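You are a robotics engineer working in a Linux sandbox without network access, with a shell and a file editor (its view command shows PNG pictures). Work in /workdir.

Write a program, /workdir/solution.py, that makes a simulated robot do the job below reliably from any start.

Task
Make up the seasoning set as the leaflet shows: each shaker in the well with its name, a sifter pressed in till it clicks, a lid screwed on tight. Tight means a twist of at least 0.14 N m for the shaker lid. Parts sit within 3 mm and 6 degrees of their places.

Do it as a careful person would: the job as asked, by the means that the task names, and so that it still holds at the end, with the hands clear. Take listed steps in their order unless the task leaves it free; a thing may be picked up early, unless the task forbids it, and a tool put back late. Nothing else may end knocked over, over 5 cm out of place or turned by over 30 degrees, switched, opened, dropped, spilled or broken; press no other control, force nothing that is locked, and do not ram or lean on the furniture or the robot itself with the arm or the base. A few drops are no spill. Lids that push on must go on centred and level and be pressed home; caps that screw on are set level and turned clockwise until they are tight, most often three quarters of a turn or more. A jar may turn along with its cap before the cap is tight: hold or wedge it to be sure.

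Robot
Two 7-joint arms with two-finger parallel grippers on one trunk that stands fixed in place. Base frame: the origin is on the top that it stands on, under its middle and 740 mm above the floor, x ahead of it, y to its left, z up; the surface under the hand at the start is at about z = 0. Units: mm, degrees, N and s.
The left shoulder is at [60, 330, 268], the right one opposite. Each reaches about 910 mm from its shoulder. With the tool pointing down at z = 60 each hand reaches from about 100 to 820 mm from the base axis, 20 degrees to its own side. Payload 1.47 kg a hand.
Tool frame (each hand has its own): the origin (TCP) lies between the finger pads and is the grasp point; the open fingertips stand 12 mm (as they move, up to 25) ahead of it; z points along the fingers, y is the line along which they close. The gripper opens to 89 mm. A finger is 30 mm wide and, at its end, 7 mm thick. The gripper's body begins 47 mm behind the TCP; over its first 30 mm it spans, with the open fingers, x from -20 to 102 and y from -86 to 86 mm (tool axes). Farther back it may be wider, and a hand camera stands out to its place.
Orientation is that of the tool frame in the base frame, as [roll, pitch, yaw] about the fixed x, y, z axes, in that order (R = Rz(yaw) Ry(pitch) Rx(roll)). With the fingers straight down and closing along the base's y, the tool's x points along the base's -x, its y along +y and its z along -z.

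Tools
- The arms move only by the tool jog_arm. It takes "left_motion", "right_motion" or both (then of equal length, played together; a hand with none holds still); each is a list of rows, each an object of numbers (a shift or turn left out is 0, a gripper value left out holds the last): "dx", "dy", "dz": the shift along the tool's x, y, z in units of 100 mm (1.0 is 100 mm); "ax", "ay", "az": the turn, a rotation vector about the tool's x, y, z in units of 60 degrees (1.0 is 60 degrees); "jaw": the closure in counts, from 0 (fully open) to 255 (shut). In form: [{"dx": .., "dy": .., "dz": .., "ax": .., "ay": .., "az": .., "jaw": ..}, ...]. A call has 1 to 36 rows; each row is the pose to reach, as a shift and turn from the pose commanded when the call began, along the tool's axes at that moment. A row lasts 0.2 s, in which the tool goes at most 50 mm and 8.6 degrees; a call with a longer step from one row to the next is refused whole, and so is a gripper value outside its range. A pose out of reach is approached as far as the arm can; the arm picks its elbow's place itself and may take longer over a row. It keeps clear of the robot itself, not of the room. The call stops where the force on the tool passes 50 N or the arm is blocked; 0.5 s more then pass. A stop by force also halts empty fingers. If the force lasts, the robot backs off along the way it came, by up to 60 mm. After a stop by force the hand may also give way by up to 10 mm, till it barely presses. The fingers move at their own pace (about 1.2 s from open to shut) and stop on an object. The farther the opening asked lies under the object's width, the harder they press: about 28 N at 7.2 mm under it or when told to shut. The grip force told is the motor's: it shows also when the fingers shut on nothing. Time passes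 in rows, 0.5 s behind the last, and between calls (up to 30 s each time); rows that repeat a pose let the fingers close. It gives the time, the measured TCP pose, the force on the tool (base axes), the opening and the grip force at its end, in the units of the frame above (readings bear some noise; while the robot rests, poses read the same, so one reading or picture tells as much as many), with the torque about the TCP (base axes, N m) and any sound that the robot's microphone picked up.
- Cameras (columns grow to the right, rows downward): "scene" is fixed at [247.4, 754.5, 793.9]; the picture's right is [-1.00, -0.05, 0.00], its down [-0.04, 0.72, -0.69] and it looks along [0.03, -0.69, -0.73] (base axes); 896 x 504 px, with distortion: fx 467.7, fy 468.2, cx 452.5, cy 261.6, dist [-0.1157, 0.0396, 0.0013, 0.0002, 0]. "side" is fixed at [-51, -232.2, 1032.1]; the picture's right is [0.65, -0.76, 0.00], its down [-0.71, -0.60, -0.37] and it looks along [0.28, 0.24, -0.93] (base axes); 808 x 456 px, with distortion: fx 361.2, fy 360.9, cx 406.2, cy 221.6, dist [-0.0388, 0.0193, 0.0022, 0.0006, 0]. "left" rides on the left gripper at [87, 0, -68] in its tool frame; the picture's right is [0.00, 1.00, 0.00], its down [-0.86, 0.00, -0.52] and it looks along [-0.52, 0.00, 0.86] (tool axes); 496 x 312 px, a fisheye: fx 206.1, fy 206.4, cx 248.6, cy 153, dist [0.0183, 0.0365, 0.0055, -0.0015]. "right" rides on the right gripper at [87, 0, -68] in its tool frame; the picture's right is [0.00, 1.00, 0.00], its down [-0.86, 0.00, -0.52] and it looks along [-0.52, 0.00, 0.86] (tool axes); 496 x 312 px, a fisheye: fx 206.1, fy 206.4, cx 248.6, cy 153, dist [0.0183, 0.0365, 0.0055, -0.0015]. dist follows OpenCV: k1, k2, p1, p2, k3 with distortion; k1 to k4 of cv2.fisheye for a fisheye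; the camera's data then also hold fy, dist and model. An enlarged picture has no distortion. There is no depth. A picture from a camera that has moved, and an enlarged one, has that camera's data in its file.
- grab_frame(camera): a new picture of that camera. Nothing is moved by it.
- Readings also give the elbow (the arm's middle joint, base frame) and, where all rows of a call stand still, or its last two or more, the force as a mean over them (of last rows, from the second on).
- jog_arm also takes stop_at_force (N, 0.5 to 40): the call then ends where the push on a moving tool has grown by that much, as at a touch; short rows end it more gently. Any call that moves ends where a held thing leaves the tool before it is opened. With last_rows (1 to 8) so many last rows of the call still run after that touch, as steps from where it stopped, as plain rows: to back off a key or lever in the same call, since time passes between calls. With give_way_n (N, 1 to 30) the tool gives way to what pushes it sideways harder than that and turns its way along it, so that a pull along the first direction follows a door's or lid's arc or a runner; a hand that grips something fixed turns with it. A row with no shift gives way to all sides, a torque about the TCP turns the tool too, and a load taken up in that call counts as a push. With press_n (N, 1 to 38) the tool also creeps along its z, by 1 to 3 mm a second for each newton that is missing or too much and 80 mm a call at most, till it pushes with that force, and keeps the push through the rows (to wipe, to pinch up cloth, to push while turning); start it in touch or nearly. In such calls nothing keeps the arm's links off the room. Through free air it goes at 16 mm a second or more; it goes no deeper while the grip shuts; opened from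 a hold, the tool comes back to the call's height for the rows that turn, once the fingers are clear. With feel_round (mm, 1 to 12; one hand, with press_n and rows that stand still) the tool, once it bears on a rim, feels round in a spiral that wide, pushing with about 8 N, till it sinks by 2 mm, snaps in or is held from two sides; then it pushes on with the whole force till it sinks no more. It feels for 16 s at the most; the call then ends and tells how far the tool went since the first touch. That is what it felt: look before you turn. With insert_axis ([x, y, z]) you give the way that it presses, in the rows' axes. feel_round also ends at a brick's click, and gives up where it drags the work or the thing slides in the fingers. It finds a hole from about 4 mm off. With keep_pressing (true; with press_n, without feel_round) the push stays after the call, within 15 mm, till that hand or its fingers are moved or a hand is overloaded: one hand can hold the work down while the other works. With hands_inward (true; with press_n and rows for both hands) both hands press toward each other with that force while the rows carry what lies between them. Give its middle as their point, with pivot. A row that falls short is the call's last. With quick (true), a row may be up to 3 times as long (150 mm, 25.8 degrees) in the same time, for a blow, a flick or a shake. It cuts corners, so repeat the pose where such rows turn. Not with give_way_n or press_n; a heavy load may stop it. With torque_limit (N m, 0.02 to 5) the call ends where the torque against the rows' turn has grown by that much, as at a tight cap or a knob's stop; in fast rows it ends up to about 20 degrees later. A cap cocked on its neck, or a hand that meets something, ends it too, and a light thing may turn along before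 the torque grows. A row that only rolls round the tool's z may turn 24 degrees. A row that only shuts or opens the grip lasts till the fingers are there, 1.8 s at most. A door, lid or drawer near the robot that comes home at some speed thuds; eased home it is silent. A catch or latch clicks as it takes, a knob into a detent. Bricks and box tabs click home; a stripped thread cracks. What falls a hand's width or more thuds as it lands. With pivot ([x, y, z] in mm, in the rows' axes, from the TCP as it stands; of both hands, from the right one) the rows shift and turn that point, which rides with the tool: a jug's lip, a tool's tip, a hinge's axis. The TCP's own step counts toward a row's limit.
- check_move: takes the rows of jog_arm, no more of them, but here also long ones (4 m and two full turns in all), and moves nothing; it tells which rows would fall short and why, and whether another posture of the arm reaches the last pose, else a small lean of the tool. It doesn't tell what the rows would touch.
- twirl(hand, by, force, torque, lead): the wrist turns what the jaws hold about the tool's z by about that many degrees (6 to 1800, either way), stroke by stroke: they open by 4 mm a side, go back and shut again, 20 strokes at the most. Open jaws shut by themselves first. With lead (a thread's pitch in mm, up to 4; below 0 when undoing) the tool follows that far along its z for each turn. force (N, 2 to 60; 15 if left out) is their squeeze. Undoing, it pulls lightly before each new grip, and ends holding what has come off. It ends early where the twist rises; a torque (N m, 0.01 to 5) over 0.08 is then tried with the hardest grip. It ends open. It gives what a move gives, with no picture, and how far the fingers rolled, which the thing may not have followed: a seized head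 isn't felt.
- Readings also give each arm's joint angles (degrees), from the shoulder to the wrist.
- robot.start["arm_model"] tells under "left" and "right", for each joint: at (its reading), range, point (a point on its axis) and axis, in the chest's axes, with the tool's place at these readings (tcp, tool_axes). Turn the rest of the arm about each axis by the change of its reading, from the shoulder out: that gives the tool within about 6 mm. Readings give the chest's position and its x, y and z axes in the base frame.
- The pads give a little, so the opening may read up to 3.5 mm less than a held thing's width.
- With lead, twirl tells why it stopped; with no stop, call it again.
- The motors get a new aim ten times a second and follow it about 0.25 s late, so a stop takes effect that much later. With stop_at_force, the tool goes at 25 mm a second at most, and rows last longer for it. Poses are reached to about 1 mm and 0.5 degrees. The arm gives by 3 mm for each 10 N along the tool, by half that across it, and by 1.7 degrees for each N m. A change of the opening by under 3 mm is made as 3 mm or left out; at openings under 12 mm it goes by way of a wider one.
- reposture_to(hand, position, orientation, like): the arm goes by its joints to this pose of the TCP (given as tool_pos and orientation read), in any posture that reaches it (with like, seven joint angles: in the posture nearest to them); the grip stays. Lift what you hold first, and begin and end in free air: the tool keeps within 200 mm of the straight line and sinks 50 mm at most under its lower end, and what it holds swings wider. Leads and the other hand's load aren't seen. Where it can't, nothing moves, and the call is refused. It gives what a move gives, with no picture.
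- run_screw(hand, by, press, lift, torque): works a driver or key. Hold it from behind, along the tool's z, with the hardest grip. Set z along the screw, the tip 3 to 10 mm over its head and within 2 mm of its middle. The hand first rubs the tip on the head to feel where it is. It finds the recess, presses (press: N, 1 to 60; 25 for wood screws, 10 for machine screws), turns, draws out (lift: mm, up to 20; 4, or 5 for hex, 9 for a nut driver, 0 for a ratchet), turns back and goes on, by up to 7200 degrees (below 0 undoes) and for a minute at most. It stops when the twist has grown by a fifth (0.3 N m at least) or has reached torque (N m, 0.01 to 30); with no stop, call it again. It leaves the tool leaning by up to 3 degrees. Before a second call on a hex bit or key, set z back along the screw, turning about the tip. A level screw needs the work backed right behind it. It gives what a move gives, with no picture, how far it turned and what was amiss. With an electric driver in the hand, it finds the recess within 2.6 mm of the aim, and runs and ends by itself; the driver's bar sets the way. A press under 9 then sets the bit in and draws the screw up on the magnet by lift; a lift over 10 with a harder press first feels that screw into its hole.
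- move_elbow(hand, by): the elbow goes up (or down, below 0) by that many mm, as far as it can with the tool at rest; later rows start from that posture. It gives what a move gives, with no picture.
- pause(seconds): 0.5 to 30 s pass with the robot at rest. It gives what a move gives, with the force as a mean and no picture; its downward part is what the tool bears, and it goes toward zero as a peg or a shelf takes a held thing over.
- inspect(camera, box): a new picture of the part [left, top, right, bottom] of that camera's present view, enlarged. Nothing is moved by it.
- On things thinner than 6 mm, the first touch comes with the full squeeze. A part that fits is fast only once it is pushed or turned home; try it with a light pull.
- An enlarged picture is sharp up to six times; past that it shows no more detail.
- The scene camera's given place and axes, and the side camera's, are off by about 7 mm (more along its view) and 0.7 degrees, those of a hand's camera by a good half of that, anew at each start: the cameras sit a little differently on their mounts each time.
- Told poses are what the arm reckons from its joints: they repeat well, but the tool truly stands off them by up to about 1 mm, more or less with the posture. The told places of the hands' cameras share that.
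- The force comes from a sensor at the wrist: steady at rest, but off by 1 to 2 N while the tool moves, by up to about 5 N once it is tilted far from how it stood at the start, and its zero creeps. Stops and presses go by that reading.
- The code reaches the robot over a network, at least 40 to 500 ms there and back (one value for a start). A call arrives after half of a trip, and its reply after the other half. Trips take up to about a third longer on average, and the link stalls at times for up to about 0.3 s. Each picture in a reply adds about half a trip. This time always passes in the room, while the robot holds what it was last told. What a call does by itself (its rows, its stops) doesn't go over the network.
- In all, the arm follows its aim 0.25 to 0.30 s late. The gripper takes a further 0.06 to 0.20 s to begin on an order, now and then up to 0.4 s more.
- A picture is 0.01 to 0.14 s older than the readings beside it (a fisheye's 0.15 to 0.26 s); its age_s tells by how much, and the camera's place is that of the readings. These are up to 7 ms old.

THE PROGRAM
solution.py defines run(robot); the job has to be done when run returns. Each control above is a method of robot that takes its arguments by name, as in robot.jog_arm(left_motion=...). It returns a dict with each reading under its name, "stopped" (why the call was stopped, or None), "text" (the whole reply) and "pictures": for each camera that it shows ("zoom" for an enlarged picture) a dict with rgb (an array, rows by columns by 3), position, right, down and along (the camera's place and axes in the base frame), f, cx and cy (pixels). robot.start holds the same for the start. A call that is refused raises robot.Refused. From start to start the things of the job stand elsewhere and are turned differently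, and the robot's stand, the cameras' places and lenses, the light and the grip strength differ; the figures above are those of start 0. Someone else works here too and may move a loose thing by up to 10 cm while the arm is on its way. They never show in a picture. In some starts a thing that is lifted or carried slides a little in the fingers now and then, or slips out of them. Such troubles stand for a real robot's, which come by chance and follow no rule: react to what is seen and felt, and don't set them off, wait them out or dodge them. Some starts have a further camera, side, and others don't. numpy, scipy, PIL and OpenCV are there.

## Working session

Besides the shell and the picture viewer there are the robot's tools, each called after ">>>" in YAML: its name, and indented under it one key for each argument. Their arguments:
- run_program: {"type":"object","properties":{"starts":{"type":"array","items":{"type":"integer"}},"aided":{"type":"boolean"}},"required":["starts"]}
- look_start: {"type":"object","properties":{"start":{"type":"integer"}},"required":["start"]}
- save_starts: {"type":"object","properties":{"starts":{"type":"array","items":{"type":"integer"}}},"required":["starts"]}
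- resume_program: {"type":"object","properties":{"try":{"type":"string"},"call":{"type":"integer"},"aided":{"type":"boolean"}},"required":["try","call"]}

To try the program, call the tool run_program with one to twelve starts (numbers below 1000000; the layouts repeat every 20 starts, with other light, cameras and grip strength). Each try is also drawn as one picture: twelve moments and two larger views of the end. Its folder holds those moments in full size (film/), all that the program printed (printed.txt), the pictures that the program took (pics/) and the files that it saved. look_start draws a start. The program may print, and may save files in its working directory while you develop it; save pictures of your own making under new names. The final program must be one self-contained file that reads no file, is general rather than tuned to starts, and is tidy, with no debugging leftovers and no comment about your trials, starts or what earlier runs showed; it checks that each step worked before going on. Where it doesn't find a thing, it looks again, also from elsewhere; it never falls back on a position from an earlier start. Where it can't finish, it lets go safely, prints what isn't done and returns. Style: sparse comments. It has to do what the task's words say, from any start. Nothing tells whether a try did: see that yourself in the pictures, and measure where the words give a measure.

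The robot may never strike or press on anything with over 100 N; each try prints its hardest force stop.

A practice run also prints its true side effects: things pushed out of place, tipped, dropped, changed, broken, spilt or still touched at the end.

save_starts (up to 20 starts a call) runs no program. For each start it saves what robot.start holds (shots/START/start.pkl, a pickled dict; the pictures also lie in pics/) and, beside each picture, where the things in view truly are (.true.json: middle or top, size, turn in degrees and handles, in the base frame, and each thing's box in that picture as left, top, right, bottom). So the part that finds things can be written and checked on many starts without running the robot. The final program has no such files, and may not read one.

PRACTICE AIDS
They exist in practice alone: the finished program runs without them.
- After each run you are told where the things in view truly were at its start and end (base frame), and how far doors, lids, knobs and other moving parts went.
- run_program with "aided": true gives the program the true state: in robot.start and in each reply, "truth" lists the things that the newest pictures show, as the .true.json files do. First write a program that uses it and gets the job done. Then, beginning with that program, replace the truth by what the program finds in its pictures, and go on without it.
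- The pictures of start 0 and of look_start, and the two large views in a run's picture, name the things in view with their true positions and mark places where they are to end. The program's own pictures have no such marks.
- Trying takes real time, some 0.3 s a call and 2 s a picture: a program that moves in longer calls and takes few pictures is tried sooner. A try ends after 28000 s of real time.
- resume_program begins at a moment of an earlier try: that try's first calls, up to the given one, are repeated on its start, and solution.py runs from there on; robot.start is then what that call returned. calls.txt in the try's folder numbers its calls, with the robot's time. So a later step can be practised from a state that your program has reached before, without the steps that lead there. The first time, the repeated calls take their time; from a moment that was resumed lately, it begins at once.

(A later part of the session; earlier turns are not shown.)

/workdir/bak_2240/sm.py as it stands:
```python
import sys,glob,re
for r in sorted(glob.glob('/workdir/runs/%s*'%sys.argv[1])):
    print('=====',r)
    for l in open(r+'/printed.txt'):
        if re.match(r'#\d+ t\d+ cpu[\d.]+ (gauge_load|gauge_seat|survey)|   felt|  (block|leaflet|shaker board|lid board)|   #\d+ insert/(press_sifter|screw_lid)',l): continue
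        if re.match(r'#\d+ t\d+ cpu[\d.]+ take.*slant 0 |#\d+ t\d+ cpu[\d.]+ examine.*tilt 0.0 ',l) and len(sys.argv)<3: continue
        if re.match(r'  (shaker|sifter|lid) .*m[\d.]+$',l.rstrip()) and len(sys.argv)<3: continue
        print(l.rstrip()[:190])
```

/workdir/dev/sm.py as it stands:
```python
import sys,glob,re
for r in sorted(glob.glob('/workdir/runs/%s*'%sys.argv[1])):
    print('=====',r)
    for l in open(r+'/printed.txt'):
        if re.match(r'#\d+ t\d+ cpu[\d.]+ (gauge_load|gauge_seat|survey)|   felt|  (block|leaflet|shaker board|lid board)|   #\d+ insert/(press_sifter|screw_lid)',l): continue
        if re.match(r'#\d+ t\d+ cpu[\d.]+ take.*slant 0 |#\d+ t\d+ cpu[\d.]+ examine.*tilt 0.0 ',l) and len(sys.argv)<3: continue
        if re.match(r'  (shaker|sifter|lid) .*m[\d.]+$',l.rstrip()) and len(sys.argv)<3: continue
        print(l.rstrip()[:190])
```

>>> run_program:
  starts: [200,202,203,204,206,207,208,209]
  aided: true

```text
start 200: the program ran to its end; ended at 1319 s after 834 calls; force stops 0; side effects: none; picture: runs/021_start200/film.png
truly, at the start (base frame, mm): seasoning block middle [307.0, 78.0, 15.0], turned -95.0 degrees; garlic shaker middle [321.0, 443.0, 46.0], turned -81.0 degrees; paprika shaker middle [258.0, 425.0, 46.0], turned 78.0 degrees; basil shaker middle [447.0, 426.0, 21.0], turned 38.0 degrees; pepper shaker middle [262.0, 288.0, 46.0], turned 1.0 degrees; sifter middle [253.0, -143.0, 16.0], turned 90.0 degrees; sifter middle [126.0, -240.0, 6.0], turned 17.0 degrees; sifter middle [353.0, -119.0, 16.0], turned 60.0 degrees; sifter middle [313.0, -207.0, 16.0], turned 110.0 degrees; shaker lid middle [220.0, -321.0, 16.0], turned -10.0 degrees; shaker lid middle [298.0, -274.0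, 20.0], turned 167.0 degrees; shaker lid middle [428.0, -275.0, 20.0], turned 159.0 degrees; shaker lid middle [424.0, -142.0, 20.0], turned -61.0 degrees; seasoning set leaflet middle [562.0, 199.0, 133.0], turned -90.0 degrees; lid board middle [325.0, -215.0, 5.0], turned -90.0 degrees; shaker board middle [310.0, 374.0, 5.0], turned -87.0 degrees
truly, at the end (base frame, mm): seasoning block middle [307.0, 78.0, 15.0], turned -95.0 degrees; garlic shaker middle [329.0, 189.0, 46.0], turned -96.0 degrees; paprika shaker middle [322.0, 114.0, 46.0], turned 175.0 degrees; basil shaker middle [316.0, 39.0, 46.0], turned -93.0 degrees; pepper shaker middle [309.0, -36.0, 46.0], turned 84.0 degrees; sifter middle [329.0, 189.0, 81.0], turned 41.0 degrees; sifter middle [316.0, 39.0, 81.0], turned 102.0 degrees; sifter middle [309.0, -36.0, 81.0], turned 54.0 degrees; sifter middle [322.0, 114.0, 81.0], turned 55.0 degrees; shaker lid middle [309.0, -36.0, 80.0], turned -118.0 degrees; shaker lid middle [316.0, 39.0, 80.0], turned 160.0 degrees; shaker lid middle [329.0, 189.0, 80.0], turned 154.0 degrees; shaker lid middle [322.0, 114.0, 80.0], turned -80.0 degrees; lid board middle [325.0, -215.0, 5.0], turned -90.0 degrees; shaker board middle [310.0, 374.0, 5.0], turned -87.0 degrees; basil plant middle [625.0, -511.0, 125.0], turned -90.0 degrees
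0. 0.]
#733 t1048 cpu0.7 gauge_load: load [ 1.6  1.1 19.3] lean [-0.2  0.3] | truth shaker lid d=[-0.6  1.4  0.3] tilt 0 yaw 99.0
#734 t1048 cpu0.1 gauge_seat: paprika [322.4 115.3  80. ] head 175
   felt down to [322.8 115.2  85.9] short of goal [ 0.3 -0.2  8.9] F [-1.1, 0.0, 0.6]  | truth shaker lid d=[-0.2  1.2 -0.1] tilt 0 yaw 99.0
   #740 insert/screw_lid twirl [323.6 113.9  99.5] w 60.7 the twist at the wrist rose to the torque asked for ['fingers rolled: 548.0', 'strokes: 5']
#740 t1098 cpu0.0 done: paprika lid
#749 t1109 cpu1.4 examine: right lid [ 297.2 -272.8   20. ] tilt 0.0 yaw 4.3 s0.00 m0.83 | truth shaker lid d=[-0.8  1.2  0. ] tilt 0 yaw 167.0
#756 t1120 cpu0.0 take: right p [ 297.3 -273.1   38.7] head 4 slant 0 w 40.7 seen m0.72 load [ 0.2  0.  18.2] lean [0. 0.]
#762 t1128 cpu0.8 gauge_load: load [ 1.1  1.4 18.7] lean [-0.2  0. ] | truth shaker lid d=[-0.4  1.   0.5] tilt 0 yaw -22.0
#763 t1128 cpu0.1 gauge_seat: basil [315.9  40.8  80. ] head 175
   felt down to [315.8  40.7  86.1] short of goal [-0.2 -0.2  9.1] F [-0.6, 0.5, 0.5]  | truth shaker lid d=[-0.2  1.7  0.1] tilt 0 yaw -22.0
   #773 insert/screw_lid twirl [315.4  39.3  98.7] w 60.7 the twist at the wrist rose to the torque asked for ['fingers rolled: 528.0', 'strokes: 5']
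#773 t1181 cpu0.0 done: basil lid
#782 t1192 cpu1.4 examine: right lid [ 219.4 -319.8   17. ] tilt 20.2 yaw -136.9 s1.06 m0.76 | truth shaker lid d=[-0.6  1.2  1. ] tilt 20 yaw -10.0
#790 t1208 cpu0.0 take: right p [ 222.4 -320.3   37. ] head -150 slant 12 w 40.7 seen m0.76 load [-1.4 -0.  20.1] lean [ 0. 30.]
#798 t1221 cpu0.4 put_down: lid [ 364.8 -284.9   20. ] tilt 0.0 yaw -75.0 s0.00 m0.00 slant 30
#805 t1232 cpu1.3 examine: right lid [ 364.3 -283.4   20.1] tilt 0.0 yaw -2.5 s0.00 m0.81 | truth shaker lid d=[-0.7  0.6  0.1] tilt 0 yaw 47.0
#812 t1243 cpu0.0 take: right p [ 364.6 -283.3   39. ] head -2 slant 0 w 41.1 seen m0.72 load [-0.   0.  18.7] lean [0. 0.]
#818 t1249 cpu0.6 gauge_load: load [-0.7 -0.9 19.4] lean [0.3 0.1] | truth shaker lid d=[-1.1  0.7 -0.4] tilt 0 yaw 58.0
#819 t1249 cpu0.1 gauge_seat: pepper [308.2 -34.4  80. ] head 10
   felt down to [308.1 -35.   85.4] short of goal [-0.1 -0.5  8.4] F [-0.9, 0.6, 0.5]  | truth shaker lid d=[-0.9  1.  -0.6] tilt 0 yaw 57.0
   #829 insert/screw_lid twirl [308.3 -35.9  98.8] w 60.7 the twist at the wrist rose to the torque asked for ['fingers rolled: 549.0', 'strokes: 6']
#829 t1312 cpu0.0 done: pepper lid
calls 834 pictures 125 real 1021 cpu 117

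start 202: the program ran to its end; ended at 1333 s after 749 calls; force stops 0; side effects: none; picture: runs/021_start202/film.png
truly, at the start (base frame, mm): seasoning block middle [309.0, 91.0, 15.0], turned -92.0 degrees; garlic shaker middle [374.0, 415.0, 46.0], turned -160.0 degrees; paprika shaker middle [312.0, 413.0, 46.0], turned 12.0 degrees; basil shaker middle [394.0, 328.0, 46.0], turned 31.0 degrees; pepper shaker middle [296.0, 346.0, 46.0], turned -156.0 degrees; sifter middle [180.0, -50.0, 6.0], turned -84.0 degrees; sifter middle [253.0, -215.0, 16.0], turned 90.0 degrees; sifter middle [389.0, -200.0, 16.0], turned -33.0 degrees; sifter middle [317.0, -252.0, 16.0], turned 105.0 degrees; shaker lid middle [238.0, -273.0, 20.0], turned 154.0 degrees; shaker lid middle [321.0, -318.0, 20.0], turned -105.0 degrees; shaker lid middle [398.0, -108.0, 20.0], turned -128.0 degrees; shaker lid middle [406.0, -299.0, 20.0], turned 167.0 degrees; seasoning set leaflet middle [581.0, 173.0, 133.0], turned -79.0 degrees; lid board middle [325.0, -215.0, 5.0], turned -90.0 degrees; shaker board middle [303.0, 376.0, 5.0], turned -82.0 degrees
truly, at the end (base frame, mm): seasoning block middle [310.0, 91.0, 15.0], turned -92.0 degrees; garlic shaker middle [326.0, 204.0, 46.0], turned 178.0 degrees; paprika shaker middle [323.0, 129.0, 46.0], turned 88.0 degrees; basil shaker middle [320.0, 53.0, 46.0], turned -2.0 degrees; pepper shaker middle [317.0, -21.0, 46.0], turned -3.0 degrees; sifter middle [323.0, 129.0, 81.0], turned -122.0 degrees; sifter middle [317.0, -21.0, 81.0], turned -3.0 degrees; sifter middle [326.0, 204.0, 81.0], turned 118.0 degrees; sifter middle [320.0, 53.0, 81.0], turned -123.0 degrees; shaker lid middle [317.0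, -21.0, 80.0], turned -128.0 degrees; shaker lid middle [326.0, 204.0, 80.0], turned -104.0 degrees; shaker lid middle [320.0, 53.0, 80.0], turned -130.0 degrees; shaker lid middle [323.0, 129.0, 80.0], turned 170.0 degrees; lid board middle [325.0, -215.0, 5.0], turned -90.0 degrees; shaker board middle [303.0, 376.0, 5.0], turned -82.0 degrees; basil plant middle [625.0, -511.0, 125.0], turned -90.0 degrees
ngers
#581 t1005 cpu9.3 seek: lid swept False
  lid [ 364.4 -279.2   31.8] tilt 39.2 yaw -100.2 s0.94 m0.84 | truth shaker lid d=[93.4 57.8 15.8] tilt 160 yaw -124.0
  lid [ 406.8 -282.9   28.2] tilt 40.0 yaw -99.6 s0.78 m0.71 | truth shaker lid d=[135.8  54.1  12.2] tilt 160 yaw -124.0
  lid [ 317.3 -412.8   25.1] tilt 131.8 yaw -6.0 s0.60 m0.59 | truth shaker lid d=[ 46.3 -75.8   9.1] tilt 160 yaw -124.0
the lid is not where it was thought to be
the lid is not where it was thought to be
the lid is not where it was thought to be
#663 t1119 cpu50.6 seek: lid swept True
  lid [ 271.4 -338.1   15.5] tilt 161.0 yaw -92.8 s0.81 m0.54 | truth shaker lid d=[ 0.4 -1.1 -0.5] tilt 160 yaw -124.0
  lid [576.  157.1  10.8] tilt 15.6 yaw -30.7 s0.52 m0.38 | truth shaker lid d=[250.  -46.9 -69.2] tilt 0 yaw -104.0
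  seat [317.9 -19.8  85. ] tilt 0.0 yaw -92.2 s0.00 m0.00 | truth shaker lid d=[ -2.1 -72.8   5. ] tilt 0 yaw -130.0
#671 t1160 cpu1.5 examine: right lid [ 271.3 -338.    14.9] tilt 158.8 yaw -43.3 s1.09 m0.72 | truth shaker lid d=[ 0.3 -1.  -1.1] tilt 160 yaw -124.0
#679 t1175 cpu0.0 take: right p [ 273.1 -334.3   31.6] head 90 slant 29 w 42.0 seen m0.63 load [ 5.4 -0.  15.9] lean [ -0. 130.]
#687 t1192 cpu0.8 put_down: lid [ 365.  -285.4   31. ] tilt 90.0 yaw 180.0 s0.00 m0.00 slant 40
#695 t1205 cpu1.1 examine: right lid [ 362.  -286.8   28.5] tilt 89.7 yaw -9.0 s0.75 m0.61 | truth shaker lid d=[ 0.  -2.8 -2.5] tilt 90 yaw -1.0
#704 t1221 cpu0.0 take: right p [ 359.5 -292.1   42.3] head -95 slant 21 w 43.2 seen m0.57 load [-5.2  0.  16.3] lean [ 0. 70.]
#715 t1240 cpu1.1 put_down: lid [ 365.3 -284.6   20.1] tilt 0.0 yaw -150.0 s0.00 m0.00 slant 63
#724 t1254 cpu1.5 examine: right lid [ 369.7 -286.3   20.1] tilt 0.0 yaw 5.3 s0.00 m0.81 | truth shaker lid d=[ 0.7 -1.3  0.1] tilt 0 yaw -119.0
#731 t1267 cpu0.0 take: right p [ 369.6 -286.5   39.2] head 5 slant 0 w 41.7 seen m0.76 load [ 0.2  0.  19. ] lean [0. 0.]
#737 t1275 cpu0.8 gauge_load: load [-2.  -1.  19.5] lean [-0.2  0.2] | truth shaker lid d=[ 1.3 -1.   0.3] tilt 0 yaw 53.0
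#738 t1275 cpu0.1 gauge_seat: pepper [319.  -22.8  80. ] head 178
   felt down to [319.  -22.8  85.8] short of goal [-0.  -0.   8.8] F [-0.6, 0.1, 0.5]  | truth shaker lid d=[ 1.  -0.8 -0.2] tilt 0 yaw 53.0
   #744 insert/screw_lid twirl [317.2 -21.6  99. ] w 62.1 the twist at the wrist rose to the torque asked for ['fingers rolled: 544.0', 'strokes: 5']
#744 t1326 cpu0.0 done: pepper lid
calls 749 pictures 127 real 1040 cpu 161

start 203: the program ran to its end; ended at 395 s after 239 calls; force stops 0; side effects: none; picture: runs/021_start203/film.png
truly, at the start (base frame, mm): seasoning block middle [300.0, 103.0, 15.0], turned -84.0 degrees; garlic shaker middle [366.0, 472.0, 46.0], turned -106.0 degrees; paprika shaker middle [274.0, 426.0, 46.0], turned -98.0 degrees; basil shaker middle [347.0, 311.0, 46.0], turned 79.0 degrees; pepper shaker middle [255.0, 356.0, 46.0], turned 1.0 degrees; sifter middle [255.0, -143.0, 16.0], turned 90.0 degrees; sifter middle [254.0, -215.0, 16.0], turned 90.0 degrees; sifter middle [345.0, -126.0, 16.0], turned 1.0 degrees; sifter middle [366.0, -231.0, 16.0], turned -3.0 degrees; shaker lid middle [193.0, -274.0, 10.0], turned -157.0 degrees; shaker lid middle [326.0, -287.0, 20.0], turned 90.0 degrees; shaker lid middle [401.0, -169.0, 20.0], turned -166.0 degrees; shaker lid middle [408.0, -309.0, 20.0], turned 178.0 degrees; seasoning set leaflet middle [568.0, 84.0, 133.0], turned -87.0 degrees; lid board middle [326.0, -215.0, 5.0], turned -90.0 degrees; shaker board middle [320.0, 380.0, 5.0], turned -90.0 degrees
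truly, at the end (base frame, mm): seasoning block middle [300.0, 103.0, 15.0], turned -84.0 degrees; garlic shaker middle [301.0, 216.0, 46.0], turned 95.0 degrees; paprika shaker middle [274.0, 426.0, 46.0], turned -98.0 degrees; basil shaker middle [316.0, 67.0, 46.0], turned 95.0 degrees; pepper shaker middle [254.0, 356.0, 46.0], turned 1.0 degrees; sifter middle [255.0, -143.0, 16.0], turned 90.0 degrees; sifter middle [254.0, -215.0, 16.0], turned 90.0 degrees; sifter middle [345.0, -126.0, 16.0], turned 1.0 degrees; sifter middle [366.0, -231.0, 16.0], turned -3.0 degrees; shaker lid middle [193.0, -274.0, 10.0], turned -157.0 degrees; shaker lid middle [326.0, -287.0, 20.0], turned 90.0 degrees; shaker lid middle [401.0, -169.0, 20.0], turned -166.0 degrees; shaker lid middle [408.0, -309.0, 20.0], turned 178.0 degrees; lid board middle [326.0, -215.0, 5.0], turned -90.0 degrees; shaker board middle [320.0, 380.0, 5.0], turned -90.0 degrees; basil plant middle [625.0, -511.0, 125.0], turned -90.0 degrees
ds no way to [185.  90. 103.]
the right arm finds no way to [185.  90. 103.]
the right arm finds no way to [185.  90. 103.]
the right arm finds no way to [185.  90. 103.]
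the right arm finds no way to [185.  90. 103.]
the right arm finds no way to [185.  90. 103.]
the right arm finds no way to [185.  90. 103.]
the right arm finds no way to [185.  90. 103.]
the right arm finds no way to [185.  90. 103.]
the right arm finds no way to [185.  90. 103.]
the right arm finds no way to [185.  90. 103.]
the right arm finds no way to [185.  90. 103.]
the right arm finds no way to [185.  90. 103.]
the right arm finds no way to [185.  90. 103.]
the right arm finds no way to [185.  90. 103.]
the right arm finds no way to [185.  90. 103.]
the right arm finds no way to [185.  90. 103.]
the right arm finds no way to [185.  90. 103.]
the right arm finds no way to [185.  90. 103.]
the right arm finds no way to [185.  90. 103.]
the right arm finds no way to [185.  90. 103.]
the right arm finds no way to [185.  90. 103.]
the right arm finds no way to [185.  90. 103.]
the right arm finds no way to [185.  90. 103.]
the right arm finds no way to [185.  90. 103.]
the right arm finds no way to [185.  90. 103.]
the right arm finds no way to [185.  90. 103.]
the right arm finds no way to [185.  90. 103.]
the right arm finds no way to [185.  90. 103.]
the right arm finds no way to [185.  90. 103.]
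the right arm finds no way to [185.  90. 103.]
the right arm finds no way to [185.  90. 103.]
the right arm finds no way to [185.  90. 103.]
the right arm finds no way to [185.  90. 103.]
the right arm finds no way to [185.  90. 103.]
the right arm finds no way to [185.  90. 103.]
the right arm finds no way to [185.  90. 103.]
the right arm finds no way to [185.  90. 103.]
the right arm finds no way to [185.  90. 103.]
the right arm finds no way to [185.  90. 103.]
the right arm finds no way to [185.  90. 103.]
the right arm finds no way to [185.  90. 103.]
the right arm finds no way to [185.  90. 103.]
the right arm finds no way to [185.  90. 103.]
the right arm finds no way to [185.  90. 103.]
the right arm finds no way to [185.  90. 103.]
the right arm finds no way to [185.  90. 103.]
not done: the garlic sifter
not done: the garlic lid
not done: the paprika shaker
not done: the paprika sifter
not done: the paprika lid
not done: the basil sifter
not done: the basil lid
not done: the pepper shaker
not done: the pepper sifter
not done: the pepper lid
calls 239 pictures 48 real 753 cpu 376

start 204: the program ran to its end; ended at 1205 s after 655 calls; force stops 0; side effects: none; picture: runs/021_start204/film.png
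truly, at the start (base frame, mm): seasoning block middle [316.0, 106.0, 15.0], turned -99.0 degrees; garlic shaker middle [343.0, 458.0, 46.0], turned -159.0 degrees; paprika shaker middle [285.0, 407.0, 46.0], turned -98.0 degrees; basil shaker middle [369.0, 349.0, 46.0], turned -81.0 degrees; pepper shaker middle [278.0, 340.0, 46.0], turned -88.0 degrees; sifter middle [253.0, -143.0, 16.0], turned 90.0 degrees; sifter middle [253.0, -215.0, 16.0], turned 90.0 degrees; sifter middle [327.0, -110.0, 16.0], turned 94.0 degrees; sifter middle [404.0, -315.0, 16.0], turned -115.0 degrees; shaker lid middle [197.0, -297.0, 15.0], turned 43.0 degrees; shaker lid middle [325.0, -287.0, 20.0], turned 90.0 degrees; shaker lid middle [434.0, -120.0, 18.0], turned 172.0 degrees; shaker lid middle [320.0, -215.0, 20.0], turned -65.0 degrees; seasoning set leaflet middle [574.0, 157.0, 133.0], turned -101.0 degrees; lid board middle [325.0, -215.0, 5.0], turned -90.0 degrees; shaker board middle [319.0, 390.0, 5.0], turned -84.0 degrees
truly, at the end (base frame, mm): seasoning block middle [316.0, 106.0, 15.0], turned -99.0 degrees; garlic shaker middle [345.0, 216.0, 46.0], turned 171.0 degrees; paprika shaker middle [333.0, 142.0, 46.0], turned 171.0 degrees; basil shaker middle [322.0, 67.0, 46.0], turned -97.0 degrees; pepper shaker middle [311.0, -7.0, 46.0], turned -99.0 degrees; sifter middle [333.0, 142.0, 81.0], turned 51.0 degrees; sifter middle [322.0, 67.0, 81.0], turned -67.0 degrees; sifter middle [311.0, -7.0, 81.0], turned -70.0 degrees; sifter middle [345.0, 216.0, 81.0], turned -9.0 degrees; shaker lid middle [345.0, 216.0, 80.0], turned -91.0 degrees; shaker lid middle [322.0, 67.0, 80.0], turned 88.0 degrees; shaker lid middle [311.0, -7.0, 80.0], turned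 -168.0 degrees; shaker lid middle [333.0, 142.0, 80.0], turned -73.0 degrees; lid board middle [325.0, -215.0, 5.0], turned -90.0 degrees; shaker board middle [319.0, 390.0, 5.0], turned -84.0 degrees; basil plant middle [625.0, -511.0, 125.0], turned -90.0 degrees
ad [ 0.4 -0.  19. ] lean [0. 0.]
#548 t908 cpu0.8 gauge_load: load [-2.2  0.7 18.5] lean [-0.1 -0. ] | truth shaker lid d=[ 1.3 -0.7  0.5] tilt 0 yaw 108.0
#549 t908 cpu0.1 gauge_seat: paprika [335.5 141.1  80. ] head 171
   felt down to [335.3 141.2  86.5] short of goal [-0.3  0.1  9.5] F [0.0, 0.0, 0.8]  | truth shaker lid d=[2.3 0.2 0.5] tilt 0 yaw 108.0
   #556 insert/screw_lid twirl [333.3 141.2  99.6] w 61.9 the twist at the wrist rose to the torque asked for ['fingers rolled: 538.0', 'strokes: 5']
#556 t961 cpu0.0 done: paprika lid
#566 t975 cpu1.5 examine: right lid [ 326.  -286.4   20.4] tilt 0.0 yaw -5.1 s0.00 m0.88 | truth shaker lid d=[1.  0.6 0.4] tilt 0 yaw 90.0
#574 t990 cpu0.0 take: right p [ 326.5 -286.9   39.4] head -5 slant 0 w 41.5 seen m0.64 load [-0.3 -0.  19.1] lean [0. 0.]
#580 t999 cpu0.6 gauge_load: load [-3.2  0.6 19.2] lean [0.1 0.2] | truth shaker lid d=[ 1.5 -0.4  0.1] tilt 0 yaw -93.0
#581 t999 cpu0.1 gauge_seat: basil [323.3  67.4  80. ] head 171
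   felt down to [323.1  67.1  86.4] short of goal [-0.3 -0.3  9.4] F [0.4, -0.1, 1.2]  | truth shaker lid d=[2.1 0.1 0.4] tilt 0 yaw -93.0
   #587 insert/screw_lid twirl [322.2  67.   99.9] w 61.6 the twist at the wrist rose to the torque asked for ['fingers rolled: 528.0', 'strokes: 5']
#587 t1050 cpu0.0 done: basil lid
#603 t1072 cpu1.5 examine: left lid [ 432.5 -119.7   18.7] tilt 24.5 yaw 36.8 s0.98 m0.76 | truth shaker lid d=[-1.5  0.3  0.7] tilt 25 yaw 172.0
#617 t1098 cpu0.0 take: right p [ 437.8 -117.4   32.9] head 7 slant 16 w 40.8 seen m0.94 load [ 0.1 -0.  14.8] lean [ 0. 10.]
#625 t1112 cpu0.4 put_down: lid [ 395.7 -149.4   20. ] tilt 0.0 yaw 60.0 s0.00 m0.00 slant 7
#631 t1120 cpu1.6 examine: right lid [ 394.9 -150.2   20.4] tilt 0.0 yaw -5.2 s0.00 m0.83 | truth shaker lid d=[ 0.9 -0.2  0.4] tilt 0 yaw -164.0
#639 t1138 cpu0.0 take: right p [ 394.8 -150.4   39.3] head -5 slant 0 w 41.2 seen m0.80 load [ 0. -0. 19.] lean [0. 0.]
#644 t1146 cpu0.7 gauge_load: load [-2.5  0.6 19. ] lean [-0.3 -0. ] | truth shaker lid d=[ 1.9 -0.2 -0. ] tilt 0 yaw 12.0
#645 t1146 cpu0.1 gauge_seat: pepper [312.9  -6.8  80. ] head 171
   felt down to [312.9  -6.4  86.4] short of goal [-0.   0.3  9.4] F [0.4, 0.4, 0.9]  | truth shaker lid d=[ 1.9 -0.4  0.4] tilt 0 yaw 11.0
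   #650 insert/screw_lid twirl [310.1  -7.2  98.4] w 61.9 the twist at the wrist rose to the torque asked for ['fingers rolled: 546.0', 'strokes: 5']
#650 t1197 cpu0.0 done: pepper lid
calls 655 pictures 98 real 920 cpu 93

start 206: the program ran to its end; ended at 2019 s after 1105 calls; force stops 0; side effects: none; picture: runs/021_start206/film.png
truly, at the start (base frame, mm): seasoning block middle [272.0, 144.0, 15.0], turned -88.0 degrees; garlic shaker middle [290.0, 456.0, 46.0], turned -41.0 degrees; paprika shaker middle [202.0, 472.0, 46.0], turned 25.0 degrees; basil shaker middle [318.0, 351.0, 46.0], turned -140.0 degrees; pepper shaker middle [224.0, 384.0, 46.0], turned -94.0 degrees; sifter middle [203.0, -93.0, 16.0], turned 90.0 degrees; sifter middle [203.0, -165.0, 16.0], turned 90.0 degrees; sifter middle [377.0, -59.0, 16.0], turned -107.0 degrees; sifter middle [363.0, -269.0, 16.0], turned 142.0 degrees; shaker lid middle [109.0, -228.0, 10.0], turned 170.0 degrees; shaker lid middle [269.0, -176.0, 20.0], turned 178.0 degrees; shaker lid middle [230.0, -282.0, 17.0], turned -48.0 degrees; shaker lid middle [313.0, -71.0, 20.0], turned 34.0 degrees; seasoning set leaflet middle [523.0, 128.0, 133.0], turned -88.0 degrees; lid board middle [275.0, -165.0, 5.0], turned -90.0 degrees; shaker board middle [270.0, 430.0, 5.0], turned -90.0 degrees
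truly, at the end (base frame, mm): seasoning block middle [272.0, 144.0, 15.0], turned -88.0 degrees; garlic shaker middle [280.0, 256.0, 46.0], turned 94.0 degrees; paprika shaker middle [283.0, 182.0, 46.0], turned 91.0 degrees; basil shaker middle [285.0, 106.0, 46.0], turned -179.0 degrees; pepper shaker middle [288.0, 31.0, 46.0], turned -177.0 degrees; sifter middle [283.0, 182.0, 81.0], turned -118.0 degrees; sifter middle [288.0, 31.0, 81.0], turned -116.0 degrees; sifter middle [285.0, 106.0, 81.0], turned -74.0 degrees; sifter middle [280.0, 256.0, 81.0], turned -41.0 degrees; shaker lid middle [285.0, 106.0, 80.0], turned -50.0 degrees; shaker lid middle [280.0, 256.0, 80.0], turned 41.0 degrees; shaker lid middle [288.0, 31.0, 80.0], turned -115.0 degrees; shaker lid middle [283.0, 182.0, 80.0], turned -140.0 degrees; basil plant middle [575.0, -461.0, 125.0], turned -90.0 degrees; shaker board middle [270.0, 430.0, 5.0], turned -90.0 degrees; lid board middle [275.0, -165.0, 5.0], turned -90.0 degrees
2.1 the twist at the wrist rose to the torque asked for ['fingers rolled: 552.0', 'strokes: 5']
#861 t1556 cpu0.0 done: basil lid
#910 t1614 cpu42.6 seek: lid swept True
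  lid [ 229.2 -283.8   14.2] tilt 21.3 yaw -92.4 s0.08 m0.37 | truth shaker lid d=[-0.8 -1.8 -2.8] tilt 24 yaw -48.0
  seat [288.9  33.   85. ] tilt 0.0 yaw -87.9 s0.00 m0.00 | truth shaker lid d=[  3.9 -73.    5. ] tilt 0 yaw -50.0
the lid is not where it was thought to be
the lid is not where it was thought to be
#996 t1759 cpu42.1 seek: lid swept True
  lid [465.9 707.7  25.1] tilt 86.4 yaw 22.1 s0.51 m0.48 | truth shaker lid d=[185.9 451.7 -54.9] tilt 0 yaw 41.0
  lid [ 29.4 670.5  20.5] tilt 52.3 yaw -174.8 s0.50 m0.48 | truth shaker lid d=[-250.6  414.5  -59.5] tilt 0 yaw 41.0
  lid [ 229.5 -283.8   15.6] tilt 23.1 yaw -75.5 s-0.11 m0.37 | truth shaker lid d=[-0.5 -1.8 -1.4] tilt 24 yaw -48.0
  seat [288.9  33.   85. ] tilt 0.0 yaw -87.9 s0.00 m0.00 | truth shaker lid d=[  3.9 -73.    5. ] tilt 0 yaw -50.0
the lid is not where it was thought to be
the lid is not where it was thought to be
the lid is not where it was thought to be
#1044 t1866 cpu2.1 examine: left lid [ 232.3 -269.3    9.9] tilt 180.0 yaw 158.4 s0.00 m0.39 | truth shaker lid d=[ 2.3 12.7 -7.1] tilt 24 yaw -48.0
there is no pose for it
#1051 t1883 cpu2.5 examine: left lid [ 232.1 -280.    18.2] tilt 24.5 yaw -91.6 s1.01 m0.82 | truth shaker lid d=[2.1 2.  1.2] tilt 24 yaw -48.0
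#1066 t1914 cpu0.0 take: right p [ 232.9 -286.8   38.6] head 61 slant 12 w 41.3 seen m0.72 load [ 0.7  0.  20.6] lean [  0. -20.]
#1074 t1928 cpu0.3 put_down: lid [ 350.3 -240.1   20. ] tilt 0.0 yaw -150.0 s0.00 m0.00 slant 20
#1081 t1938 cpu1.4 examine: right lid [ 350.  -241.4   20.6] tilt 0.0 yaw 9.7 s0.00 m0.77 | truth shaker lid d=[-1.  -1.4  0.6] tilt 0 yaw -109.0
#1088 t1951 cpu0.0 take: right p [ 350.3 -241.3   38.8] head 10 slant 0 w 41.9 seen m0.86 load [-0.6 -0.  18.2] lean [0. 0.]
#1094 t1960 cpu0.5 gauge_load: load [ 0.2 -1.1 18.2] lean [-0.1  0.1] | truth shaker lid d=[ 0.2 -1.3  0.5] tilt 0 yaw 64.0
#1095 t1960 cpu0.1 gauge_seat: pepper [289.3  30.9  80. ] head -178
   felt down to [289.3  31.1  86.6] short of goal [-0.1  0.2  9.6] F [-1.1, -0.2, -0.4]  | truth shaker lid d=[ 0.3 -0.9  0.6] tilt 0 yaw 64.0
   #1100 insert/screw_lid twirl [288.8  31.9  98.9] w 62.1 the twist at the wrist rose to the torque asked for ['fingers rolled: 538.0', 'strokes: 5']
#1100 t2011 cpu0.0 done: pepper lid
calls 1105 pictures 221 real 1514 cpu 329

start 207: the program ran to its end; ended at 1668 s after 886 calls; force stops 0; side effects: none; picture: runs/021_start207/film.png
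truly, at the start (base frame, mm): seasoning block middle [270.0, 127.0, 15.0], turned -86.0 degrees; garlic shaker middle [315.0, 575.0, 21.0], turned -166.0 degrees; paprika shaker middle [254.0, 449.0, 46.0], turned 38.0 degrees; basil shaker middle [362.0, 363.0, 46.0], turned -81.0 degrees; pepper shaker middle [269.0, 333.0, 46.0], turned -176.0 degrees; sifter middle [203.0, -93.0, 16.0], turned 90.0 degrees; sifter middle [53.0, -179.0, 6.0], turned 7.0 degrees; sifter middle [275.0, -104.0, 16.0], turned 46.0 degrees; sifter middle [314.0, -179.0, 16.0], turned -80.0 degrees; shaker lid middle [172.0, -271.0, 17.0], turned -164.0 degrees; shaker lid middle [244.0, -282.0, 18.0], turned 40.0 degrees; shaker lid middle [374.0, -132.0, 20.0], turned 108.0 degrees; shaker lid middle [337.0, -282.0, 17.0], turned -95.0 degrees; seasoning set leaflet middle [522.0, 256.0, 133.0], turned -92.0 degrees; lid board middle [275.0, -165.0, 5.0], turned -90.0 degrees
truly, at the end (base frame, mm): seasoning block middle [270.0, 127.0, 15.0], turned -86.0 degrees; garlic shaker middle [274.0, 240.0, 46.0], turned -86.0 degrees; paprika shaker middle [279.0, 165.0, 46.0], turned -176.0 degrees; basil shaker middle [285.0, 90.0, 46.0], turned -86.0 degrees; pepper shaker middle [290.0, 16.0, 46.0], turned 94.0 degrees; sifter middle [274.0, 240.0, 81.0], turned -116.0 degrees; sifter middle [290.0, 16.0, 81.0], turned 63.0 degrees; sifter middle [279.0, 165.0, 81.0], turned -175.0 degrees; sifter middle [285.0, 90.0, 81.0], turned 64.0 degrees; shaker lid middle [274.0, 240.0, 80.0], turned 123.0 degrees; shaker lid middle [279.0, 165.0, 80.0], turned 44.0 degrees; shaker lid middle [285.0, 90.0, 80.0], turned 127.0 degrees; shaker lid middle [290.0, 16.0, 80.0], turned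 4.0 degrees; basil plant middle [575.0, -461.0, 125.0], turned -90.0 degrees; shaker board middle [274.0, 424.0, 5.0], turned -86.0 degrees; lid board middle [275.0, -165.0, 5.0], turned -90.0 degrees
que asked for ['fingers rolled: 540.0', 'strokes: 5']
#768 t1380 cpu0.0 done: garlic lid
#786 t1408 cpu1.6 examine: right lid [ 439.4 -330.    10.8] tilt 0.0 yaw 6.0 s0.00 m0.90 | truth shaker lid d=[-0.6  0.   0.8] tilt 0 yaw 46.0
#794 t1422 cpu0.0 take: right p [ 438.5 -330.    29.2] head 6 slant 0 w 41.3 seen m0.91 load [ 0.5  0.  18.6] lean [0. 0.]
#801 t1432 cpu0.7 gauge_load: load [ 1.9 -0.  19. ] lean [ 0.1 -0. ] | truth shaker lid d=[-0.4  0.2  0.8] tilt 0 yaw -136.0
#802 t1432 cpu0.1 gauge_seat: paprika [279.9 164.8  80. ] head -176
   felt down to [279.6 164.8  86.3] short of goal [-0.2  0.1  9.2] F [-0.4, 1.6, -0.6]  | truth shaker lid d=[-0.4 -0.2  0.3] tilt 0 yaw -136.0
   #810 insert/screw_lid twirl [279.3 165.7  99.4] w 61.9 the twist at the wrist rose to the torque asked for ['fingers rolled: 549.0', 'strokes: 5']
#810 t1484 cpu0.0 done: paprika lid
#819 t1496 cpu1.1 examine: right lid [ 372.9 -132.3   20.6] tilt 0.0 yaw -15.4 s0.00 m0.91 | truth shaker lid d=[-1.1 -0.3  0.6] tilt 0 yaw 108.0
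#826 t1508 cpu0.0 take: right p [ 372.5 -132.1   38.7] head -15 slant 0 w 42.0 seen m0.94 load [-0.1 -0.  18.2] lean [0. 0.]
#831 t1516 cpu0.7 gauge_load: load [ 2.2 -0.3 18.7] lean [0.2 0.1] | truth shaker lid d=[-0.6  0.1  0.2] tilt 0 yaw -53.0
#832 t1516 cpu0.1 gauge_seat: basil [285.2  90.1  80. ] head -176
   felt down to [285.2  90.2  86.1] short of goal [ 0.1 -0.1  9.1] F [-0.9, 1.3, -0.1]  | truth shaker lid d=[-0.8  0.2  0.1] tilt 0 yaw -53.0
   #843 insert/screw_lid twirl [285.   90.1  99.8] w 61.9 the twist at the wrist rose to the torque asked for ['fingers rolled: 538.0', 'strokes: 5']
#843 t1570 cpu0.0 done: basil lid
#853 t1582 cpu1.2 examine: right lid [ 336.3 -282.5   18.4] tilt 24.0 yaw -94.9 s1.20 m0.91 | truth shaker lid d=[-0.7 -0.5  1.4] tilt 24 yaw -95.0
#862 t1596 cpu0.0 take: right p [ 337.5 -289.7   35.4] head -95 slant 24 w 42.0 seen m0.94 load [ 0.3  0.  19. ] lean [0. 0.]
#868 t1605 cpu0.6 gauge_load: load [ 0.4  0.4 19. ] lean [-0.2  0. ] | truth shaker lid d=[-0.6  0.7  0.6] tilt 0 yaw -176.0
#869 t1605 cpu0.1 gauge_seat: pepper [290.   15.4  80. ] head -176
   felt down to [289.6  15.3  86.3] short of goal [-0.4 -0.1  9.3] F [-1.0, 1.1, -0.7]  | truth shaker lid d=[-0.4  0.3  0.3] tilt 0 yaw -176.0
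   #881 insert/screw_lid twirl [290.2  16.1  99.2] w 62.9 the twist at the wrist rose to the torque asked for ['fingers rolled: 544.0', 'strokes: 5']
#881 t1661 cpu0.0 done: pepper lid
calls 886 pictures 158 real 1423 cpu 416

start 208: the program ran to its end; ended at 385 s after 281 calls; force stops 0; side effects: none; picture: runs/021_start208/film.png
truly, at the start (base frame, mm): seasoning block middle [219.0, 202.0, 15.0], turned -87.0 degrees; garlic shaker middle [322.0, 554.0, 46.0], turned -58.0 degrees; paprika shaker middle [241.0, 522.0, 46.0], turned -4.0 degrees; basil shaker middle [259.0, 437.0, 46.0], turned -95.0 degrees; pepper shaker middle [172.0, 573.0, 46.0], turned 106.0 degrees; sifter middle [153.0, -43.0, 16.0], turned 90.0 degrees; sifter middle [153.0, -115.0, 16.0], turned 90.0 degrees; sifter middle [191.0, -169.0, 16.0], turned 13.0 degrees; sifter middle [225.0, -115.0, 16.0], turned 90.0 degrees; shaker lid middle [85.0, -215.0, 10.0], turned -155.0 degrees; shaker lid middle [344.0, -205.0, 16.0], turned 24.0 degrees; shaker lid middle [284.0, 3.0, 17.0], turned -174.0 degrees; shaker lid middle [184.0, -236.0, 16.0], turned -64.0 degrees; seasoning set leaflet middle [480.0, 274.0, 133.0], turned -84.0 degrees; lid board middle [225.0, -115.0, 5.0], turned -90.0 degrees; shaker board middle [220.0, 489.0, 5.0], turned -98.0 degrees
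truly, at the end (base frame, mm): seasoning block middle [219.0, 202.0, 15.0], turned -87.0 degrees; garlic shaker middle [365.0, 555.0, 36.0], turned 90.0 degrees; paprika shaker middle [241.0, 522.0, 46.0], turned -4.0 degrees; basil shaker middle [259.0, 437.0, 46.0], turned -95.0 degrees; pepper shaker middle [172.0, 573.0, 46.0], turned 106.0 degrees; sifter middle [153.0, -43.0, 16.0], turned 90.0 degrees; sifter middle [153.0, -115.0, 16.0], turned 90.0 degrees; sifter middle [191.0, -169.0, 16.0], turned 13.0 degrees; sifter middle [225.0, -115.0, 16.0], turned 90.0 degrees; shaker lid middle [85.0, -215.0, 10.0], turned -155.0 degrees; shaker lid middle [344.0, -205.0, 16.0], turned 24.0 degrees; shaker lid middle [284.0, 3.0, 17.0], turned -174.0 degrees; shaker lid middle [184.0, -236.0, 16.0], turned -64.0 degrees; basil plant middle [525.0, -411.0, 125.0], turned -90.0 degrees; shaker board middle [220.0, 489.0, 5.0], turned -98.0 degrees; seasoning set leaflet middle [480.0, 274.0, 133.0], turned -84.0 degrees
garlic shaker d=[0.5 0.5 0.6] tilt 0 yaw 0.0
#184 t243 cpu0.0 take: left p [365.3 555.3  58.5] head 90 slant 0 w 41.9 seen m0.83 load [ 0.3  0.  22. ] lean [0. 0.]
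there is no pose for it
there is no pose for it
there is no pose for it
there is no pose for it
#191 t254 cpu0.1 put_down: garlic [365.1 555.   36. ] tilt 0.0 yaw 150.0 s0.00 m0.00 slant 0
#198 t263 cpu0.9 examine: left garlic [365.9 555.5  36.3] tilt 0.0 yaw 150.0 s0.00 m0.79 | truth garlic shaker d=[-0.1  0.5  0.3] tilt 0 yaw 60.0
#205 t274 cpu0.0 take: left p [366.2 555.1  57.6] head 150 slant 0 w 41.9 seen m0.84 load [-0.   0.  21.2] lean [0. 0.]
there is no pose for it
there is no pose for it
there is no pose for it
there is no pose for it
#212 t285 cpu0.2 put_down: garlic [365.1 555.2  36. ] tilt 0.0 yaw 90.0 s0.00 m0.00 slant 0
#218 t291 cpu0.8 examine: left garlic [365.1 556.   36.3] tilt 0.0 yaw 89.9 s0.00 m0.84 | truth garlic shaker d=[ 0.1 -0.   0.3] tilt 0 yaw 0.0
#225 t303 cpu0.0 take: left p [365.3 555.9  58.2] head 90 slant 0 w 41.9 seen m0.82 load [-0.1  0.  21.9] lean [0. 0.]
there is no pose for it
there is no pose for it
there is no pose for it
there is no pose for it
#232 t313 cpu0.2 put_down: garlic [365.6 555.1  36. ] tilt 0.0 yaw 90.0 s0.00 m0.00 slant 0
#240 t322 cpu1.0 examine: left garlic [365.5 555.3  36.7] tilt 0.0 yaw -0.7 s0.00 m0.80 | truth garlic shaker d=[-0.5  0.3  0.7] tilt 0 yaw 0.0
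#249 t336 cpu0.0 take: left p [365.2 555.1  58.6] head -1 slant 0 w 41.9 seen m0.84 load [ 0.  0. 22.] lean [0. 0.]
there is no pose for it
there is no pose for it
there is no pose for it
there is no pose for it
#257 t350 cpu0.2 put_down: garlic [364.9 555.   36. ] tilt 0.0 yaw 150.0 s0.00 m0.00 slant 0
#263 t356 cpu0.8 examine: left garlic [364.8 556.   36.4] tilt 0.0 yaw 149.5 s0.00 m0.81 | truth garlic shaker d=[-0.2 -0.   0.4] tilt 0 yaw 150.0
#271 t370 cpu0.0 take: left p [365.  555.9  57.6] head 150 slant 0 w 41.9 seen m0.83 load [-0.   0.  21.2] lean [0. 0.]
there is no pose for it
there is no pose for it
there is no pose for it
#278 t381 cpu0.2 put_down: garlic [365.3 554.9  36. ] tilt 0.0 yaw 90.0 s0.00 m0.00 slant 0
not done: the garlic shaker
not done: the garlic sifter
not done: the garlic lid
not done: the paprika shaker
not done: the paprika sifter
not done: the paprika lid
not done: the basil shaker
not done: the basil sifter
not done: the basil lid
not done: the pepper shaker
not done: the pepper sifter
not done: the pepper lid
calls 281 pictures 51 real 427 cpu 58

start 209: the program ran to its end; ended at 1370 s after 674 calls; force stops 0; side effects: none; picture: runs/021_start209/film.png
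truly, at the start (base frame, mm): seasoning block middle [264.0, 136.0, 15.0], turned -91.0 degrees; garlic shaker middle [344.0, 507.0, 46.0], turned -115.0 degrees; paprika shaker middle [208.0, 462.0, 46.0], turned 156.0 degrees; basil shaker middle [339.0, 370.0, 46.0], turned -124.0 degrees; pepper shaker middle [248.0, 360.0, 46.0], turned 162.0 degrees; sifter middle [203.0, -93.0, 16.0], turned 90.0 degrees; sifter middle [214.0, -202.0, 16.0], turned -141.0 degrees; sifter middle [336.0, -227.0, 16.0], turned -82.0 degrees; sifter middle [359.0, -152.0, 16.0], turned 94.0 degrees; shaker lid middle [161.0, -273.0, 15.0], turned -130.0 degrees; shaker lid middle [248.0, -273.0, 20.0], turned 69.0 degrees; shaker lid middle [342.0, -70.0, 20.0], turned -46.0 degrees; shaker lid middle [346.0, -285.0, 17.0], turned 91.0 degrees; seasoning set leaflet middle [510.0, 203.0, 133.0], turned -85.0 degrees; lid board middle [275.0, -165.0, 5.0], turned -90.0 degrees; basil plant middle [575.0, -461.0, 125.0], turned -90.0 degrees
truly, at the end (base frame, mm): seasoning block middle [264.0, 136.0, 15.0], turned -91.0 degrees; garlic shaker middle [278.0, 248.0, 46.0], turned 0.0 degrees; paprika shaker middle [277.0, 173.0, 46.0], turned 90.0 degrees; basil shaker middle [275.0, 98.0, 46.0], turned 0.0 degrees; pepper shaker middle [274.0, 23.0, 46.0], turned -179.0 degrees; sifter middle [278.0, 248.0, 81.0], turned -121.0 degrees; sifter middle [275.0, 98.0, 81.0], turned -105.0 degrees; sifter middle [274.0, 23.0, 81.0], turned -119.0 degrees; sifter middle [277.0, 173.0, 81.0], turned -121.0 degrees; shaker lid middle [274.0, 23.0, 80.0], turned 132.0 degrees; shaker lid middle [275.0, 98.0, 80.0], turned 162.0 degrees; shaker lid middle [278.0, 248.0, 80.0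], turned -64.0 degrees; shaker lid middle [277.0, 173.0, 80.0], turned -179.0 degrees; basil plant middle [575.0, -461.0, 125.0], turned -90.0 degrees; shaker board middle [267.0, 437.0, 5.0], turned -89.0 degrees; lid board middle [275.0, -165.0, 5.0], turned -90.0 degrees
.9] lean [0. 0.]
#561 t1041 cpu0.7 gauge_load: load [ 0.4  1.  18.6] lean [ 0.3 -0.2] | truth shaker lid d=[0.  0.4 0.6] tilt 0 yaw 0.0
#562 t1041 cpu0.1 gauge_seat: paprika [276.8 173.4  80. ] head 178
   felt down to [276.9 173.2  86.8] short of goal [ 0.1 -0.2  9.8] F [-0.4, 0.2, 0.5]  | truth shaker lid d=[-0.1  0.2  0.8] tilt 0 yaw 0.0
   #568 insert/screw_lid twirl [276.4 172.  100.3] w 62.8 the twist at the wrist rose to the torque asked for ['fingers rolled: 531.0', 'strokes: 5']
#568 t1094 cpu0.0 done: paprika lid
#580 t1113 cpu1.4 examine: right lid [ 247.4 -272.7   20.8] tilt 0.0 yaw -1.9 s0.00 m0.90 | truth shaker lid d=[-0.6  0.3  0.8] tilt 0 yaw 69.0
#596 t1152 cpu0.0 take: left p [ 247.8 -272.9   39.9] head 88 slant 0 w 41.2 seen m0.82 load [ 0.3  0.  19.2] lean [0. 0.]
#603 t1163 cpu0.7 gauge_load: load [-0.3  0.6 20. ] lean [ 0.1 -0.4] | truth shaker lid d=[ 0.  -0.3  0.4] tilt 0 yaw -20.0
#604 t1163 cpu0.1 gauge_seat: basil [275.3  97.5  80. ] head -1
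   felt down to [274.9  97.7  85.7] short of goal [-0.4  0.3  8.7] F [0.3, -1.5, 0.2]  | truth shaker lid d=[-0.1 -0.3 -0.3] tilt 0 yaw -19.0
   #613 insert/screw_lid twirl [275.9  98.6 100.3] w 60.7 the twist at the wrist rose to the torque asked for ['fingers rolled: 538.0', 'strokes: 5']
#613 t1220 cpu0.0 done: basil lid
#627 t1242 cpu1.6 examine: right lid [ 161.  -272.6   16.2] tilt 14.9 yaw -0.1 s0.88 m0.67 | truth shaker lid d=[0.  0.4 1.2] tilt 17 yaw -130.0
#635 t1260 cpu0.0 take: right p [ 161.8 -271.6   32.9] head 45 slant 25 w 42.1 seen m0.69 load [ 5.6  0.  15.8] lean [  0. -40.]
#643 t1276 cpu0.4 put_down: lid [ 320.  -180.2   20. ] tilt 0.0 yaw -15.0 s0.00 m0.00 slant 35
#650 t1287 cpu1.4 examine: right lid [ 318.4 -179.9   20.5] tilt 0.0 yaw 82.5 s0.00 m0.85 | truth shaker lid d=[-0.6  0.1  0.5] tilt 0 yaw -147.0
#657 t1301 cpu0.0 take: right p [ 318.7 -180.5   39.8] head 82 slant 0 w 41.2 seen m0.94 load [ 0.2  0.  19.3] lean [0. 0.]
#662 t1308 cpu0.8 gauge_load: load [-0.3  1.2 19.3] lean [-0.   0.1] | truth shaker lid d=[0.2 0.5 1.2] tilt 0 yaw -51.0
#663 t1308 cpu0.1 gauge_seat: pepper [274.2  24.2  80. ] head 179
   felt down to [274.1  24.6  86.6] short of goal [-0.1  0.4  9.6] F [-0.2, 0.1, 0.3]  | truth shaker lid d=[0.1 0.6 0.6] tilt 0 yaw -51.0
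   #669 insert/screw_lid twirl [273.1  22.6  99.5] w 62.1 the twist at the wrist rose to the torque asked for ['fingers rolled: 533.0', 'strokes: 5']
#669 t1361 cpu0.0 done: pepper lid
calls 674 pictures 99 real 1015 cpu 111
```

```bash
cd /workdir/dev; python3 sm.py 021_start203 | grep -v done: | uniq -c | cut -c1-220 | head -70; python3 sm.py 021_start208 | head -40
```

```text
      1 ===== /workdir/runs/021_start203
      1   doubts
      1    !! fetch/glide/call/rest pause the basil has slipped out of the fingers
      1    !! fetch/glide jog_arm the basil has slipped out of the fingers
      1 the basil has slipped out of the fingers
      1 #169 t254 cpu2.2 seek: shaker swept False
      1   shaker [356.7 302.6  46.4] tilt 0.4 yaw -8.1 s0.83 m0.60 | truth basil shaker d=[-1.3 -1.4  0.4] tilt 0 yaw 82.0
      4 the right arm finds no way to [327. -58. 113.]
     76 the right arm finds no way to [185.  90. 103.]
      1 calls 239 pictures 48 real 753 cpu 376
===== /workdir/runs/021_start208
  doubts lid [ 344.9 -205.6   15.3] tilt 163.9 yaw 3.9 s0.59 m0.41
there is no pose for it
there is no pose for it
there is no pose for it
there is no pose for it
#140 t182 cpu0.2 put_down: garlic [365.  555.2  36. ] tilt 0.0 yaw 90.0 s0.00 m0.00 slant 0
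there is no pose for it
there is no pose for it
there is no pose for it
there is no pose for it
#160 t210 cpu0.2 put_down: garlic [365.5 554.8  36. ] tilt 0.0 yaw 90.0 s0.00 m0.00 slant 0
there is no pose for it
there is no pose for it
there is no pose for it
there is no pose for it
#191 t254 cpu0.1 put_down: garlic [365.1 555.   36. ] tilt 0.0 yaw 150.0 s0.00 m0.00 slant 0
there is no pose for it
there is no pose for it
there is no pose for it
there is no pose for it
#212 t285 cpu0.2 put_down: garlic [365.1 555.2  36. ] tilt 0.0 yaw 90.0 s0.00 m0.00 slant 0
there is no pose for it
there is no pose for it
there is no pose for it
there is no pose for it
#232 t313 cpu0.2 put_down: garlic [365.6 555.1  36. ] tilt 0.0 yaw 90.0 s0.00 m0.00 slant 0
there is no pose for it
there is no pose for it
there is no pose for it
there is no pose for it
#257 t350 cpu0.2 put_down: garlic [364.9 555.   36. ] tilt 0.0 yaw 150.0 s0.00 m0.00 slant 0
there is no pose for it
there is no pose for it
there is no pose for it
#278 t381 cpu0.2 put_down: garlic [365.3 554.9  36. ] tilt 0.0 yaw 90.0 s0.00 m0.00 slant 0
not done: the garlic shaker
not done: the garlic sifter
not done: the garlic lid
not done: the paprika shaker
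```

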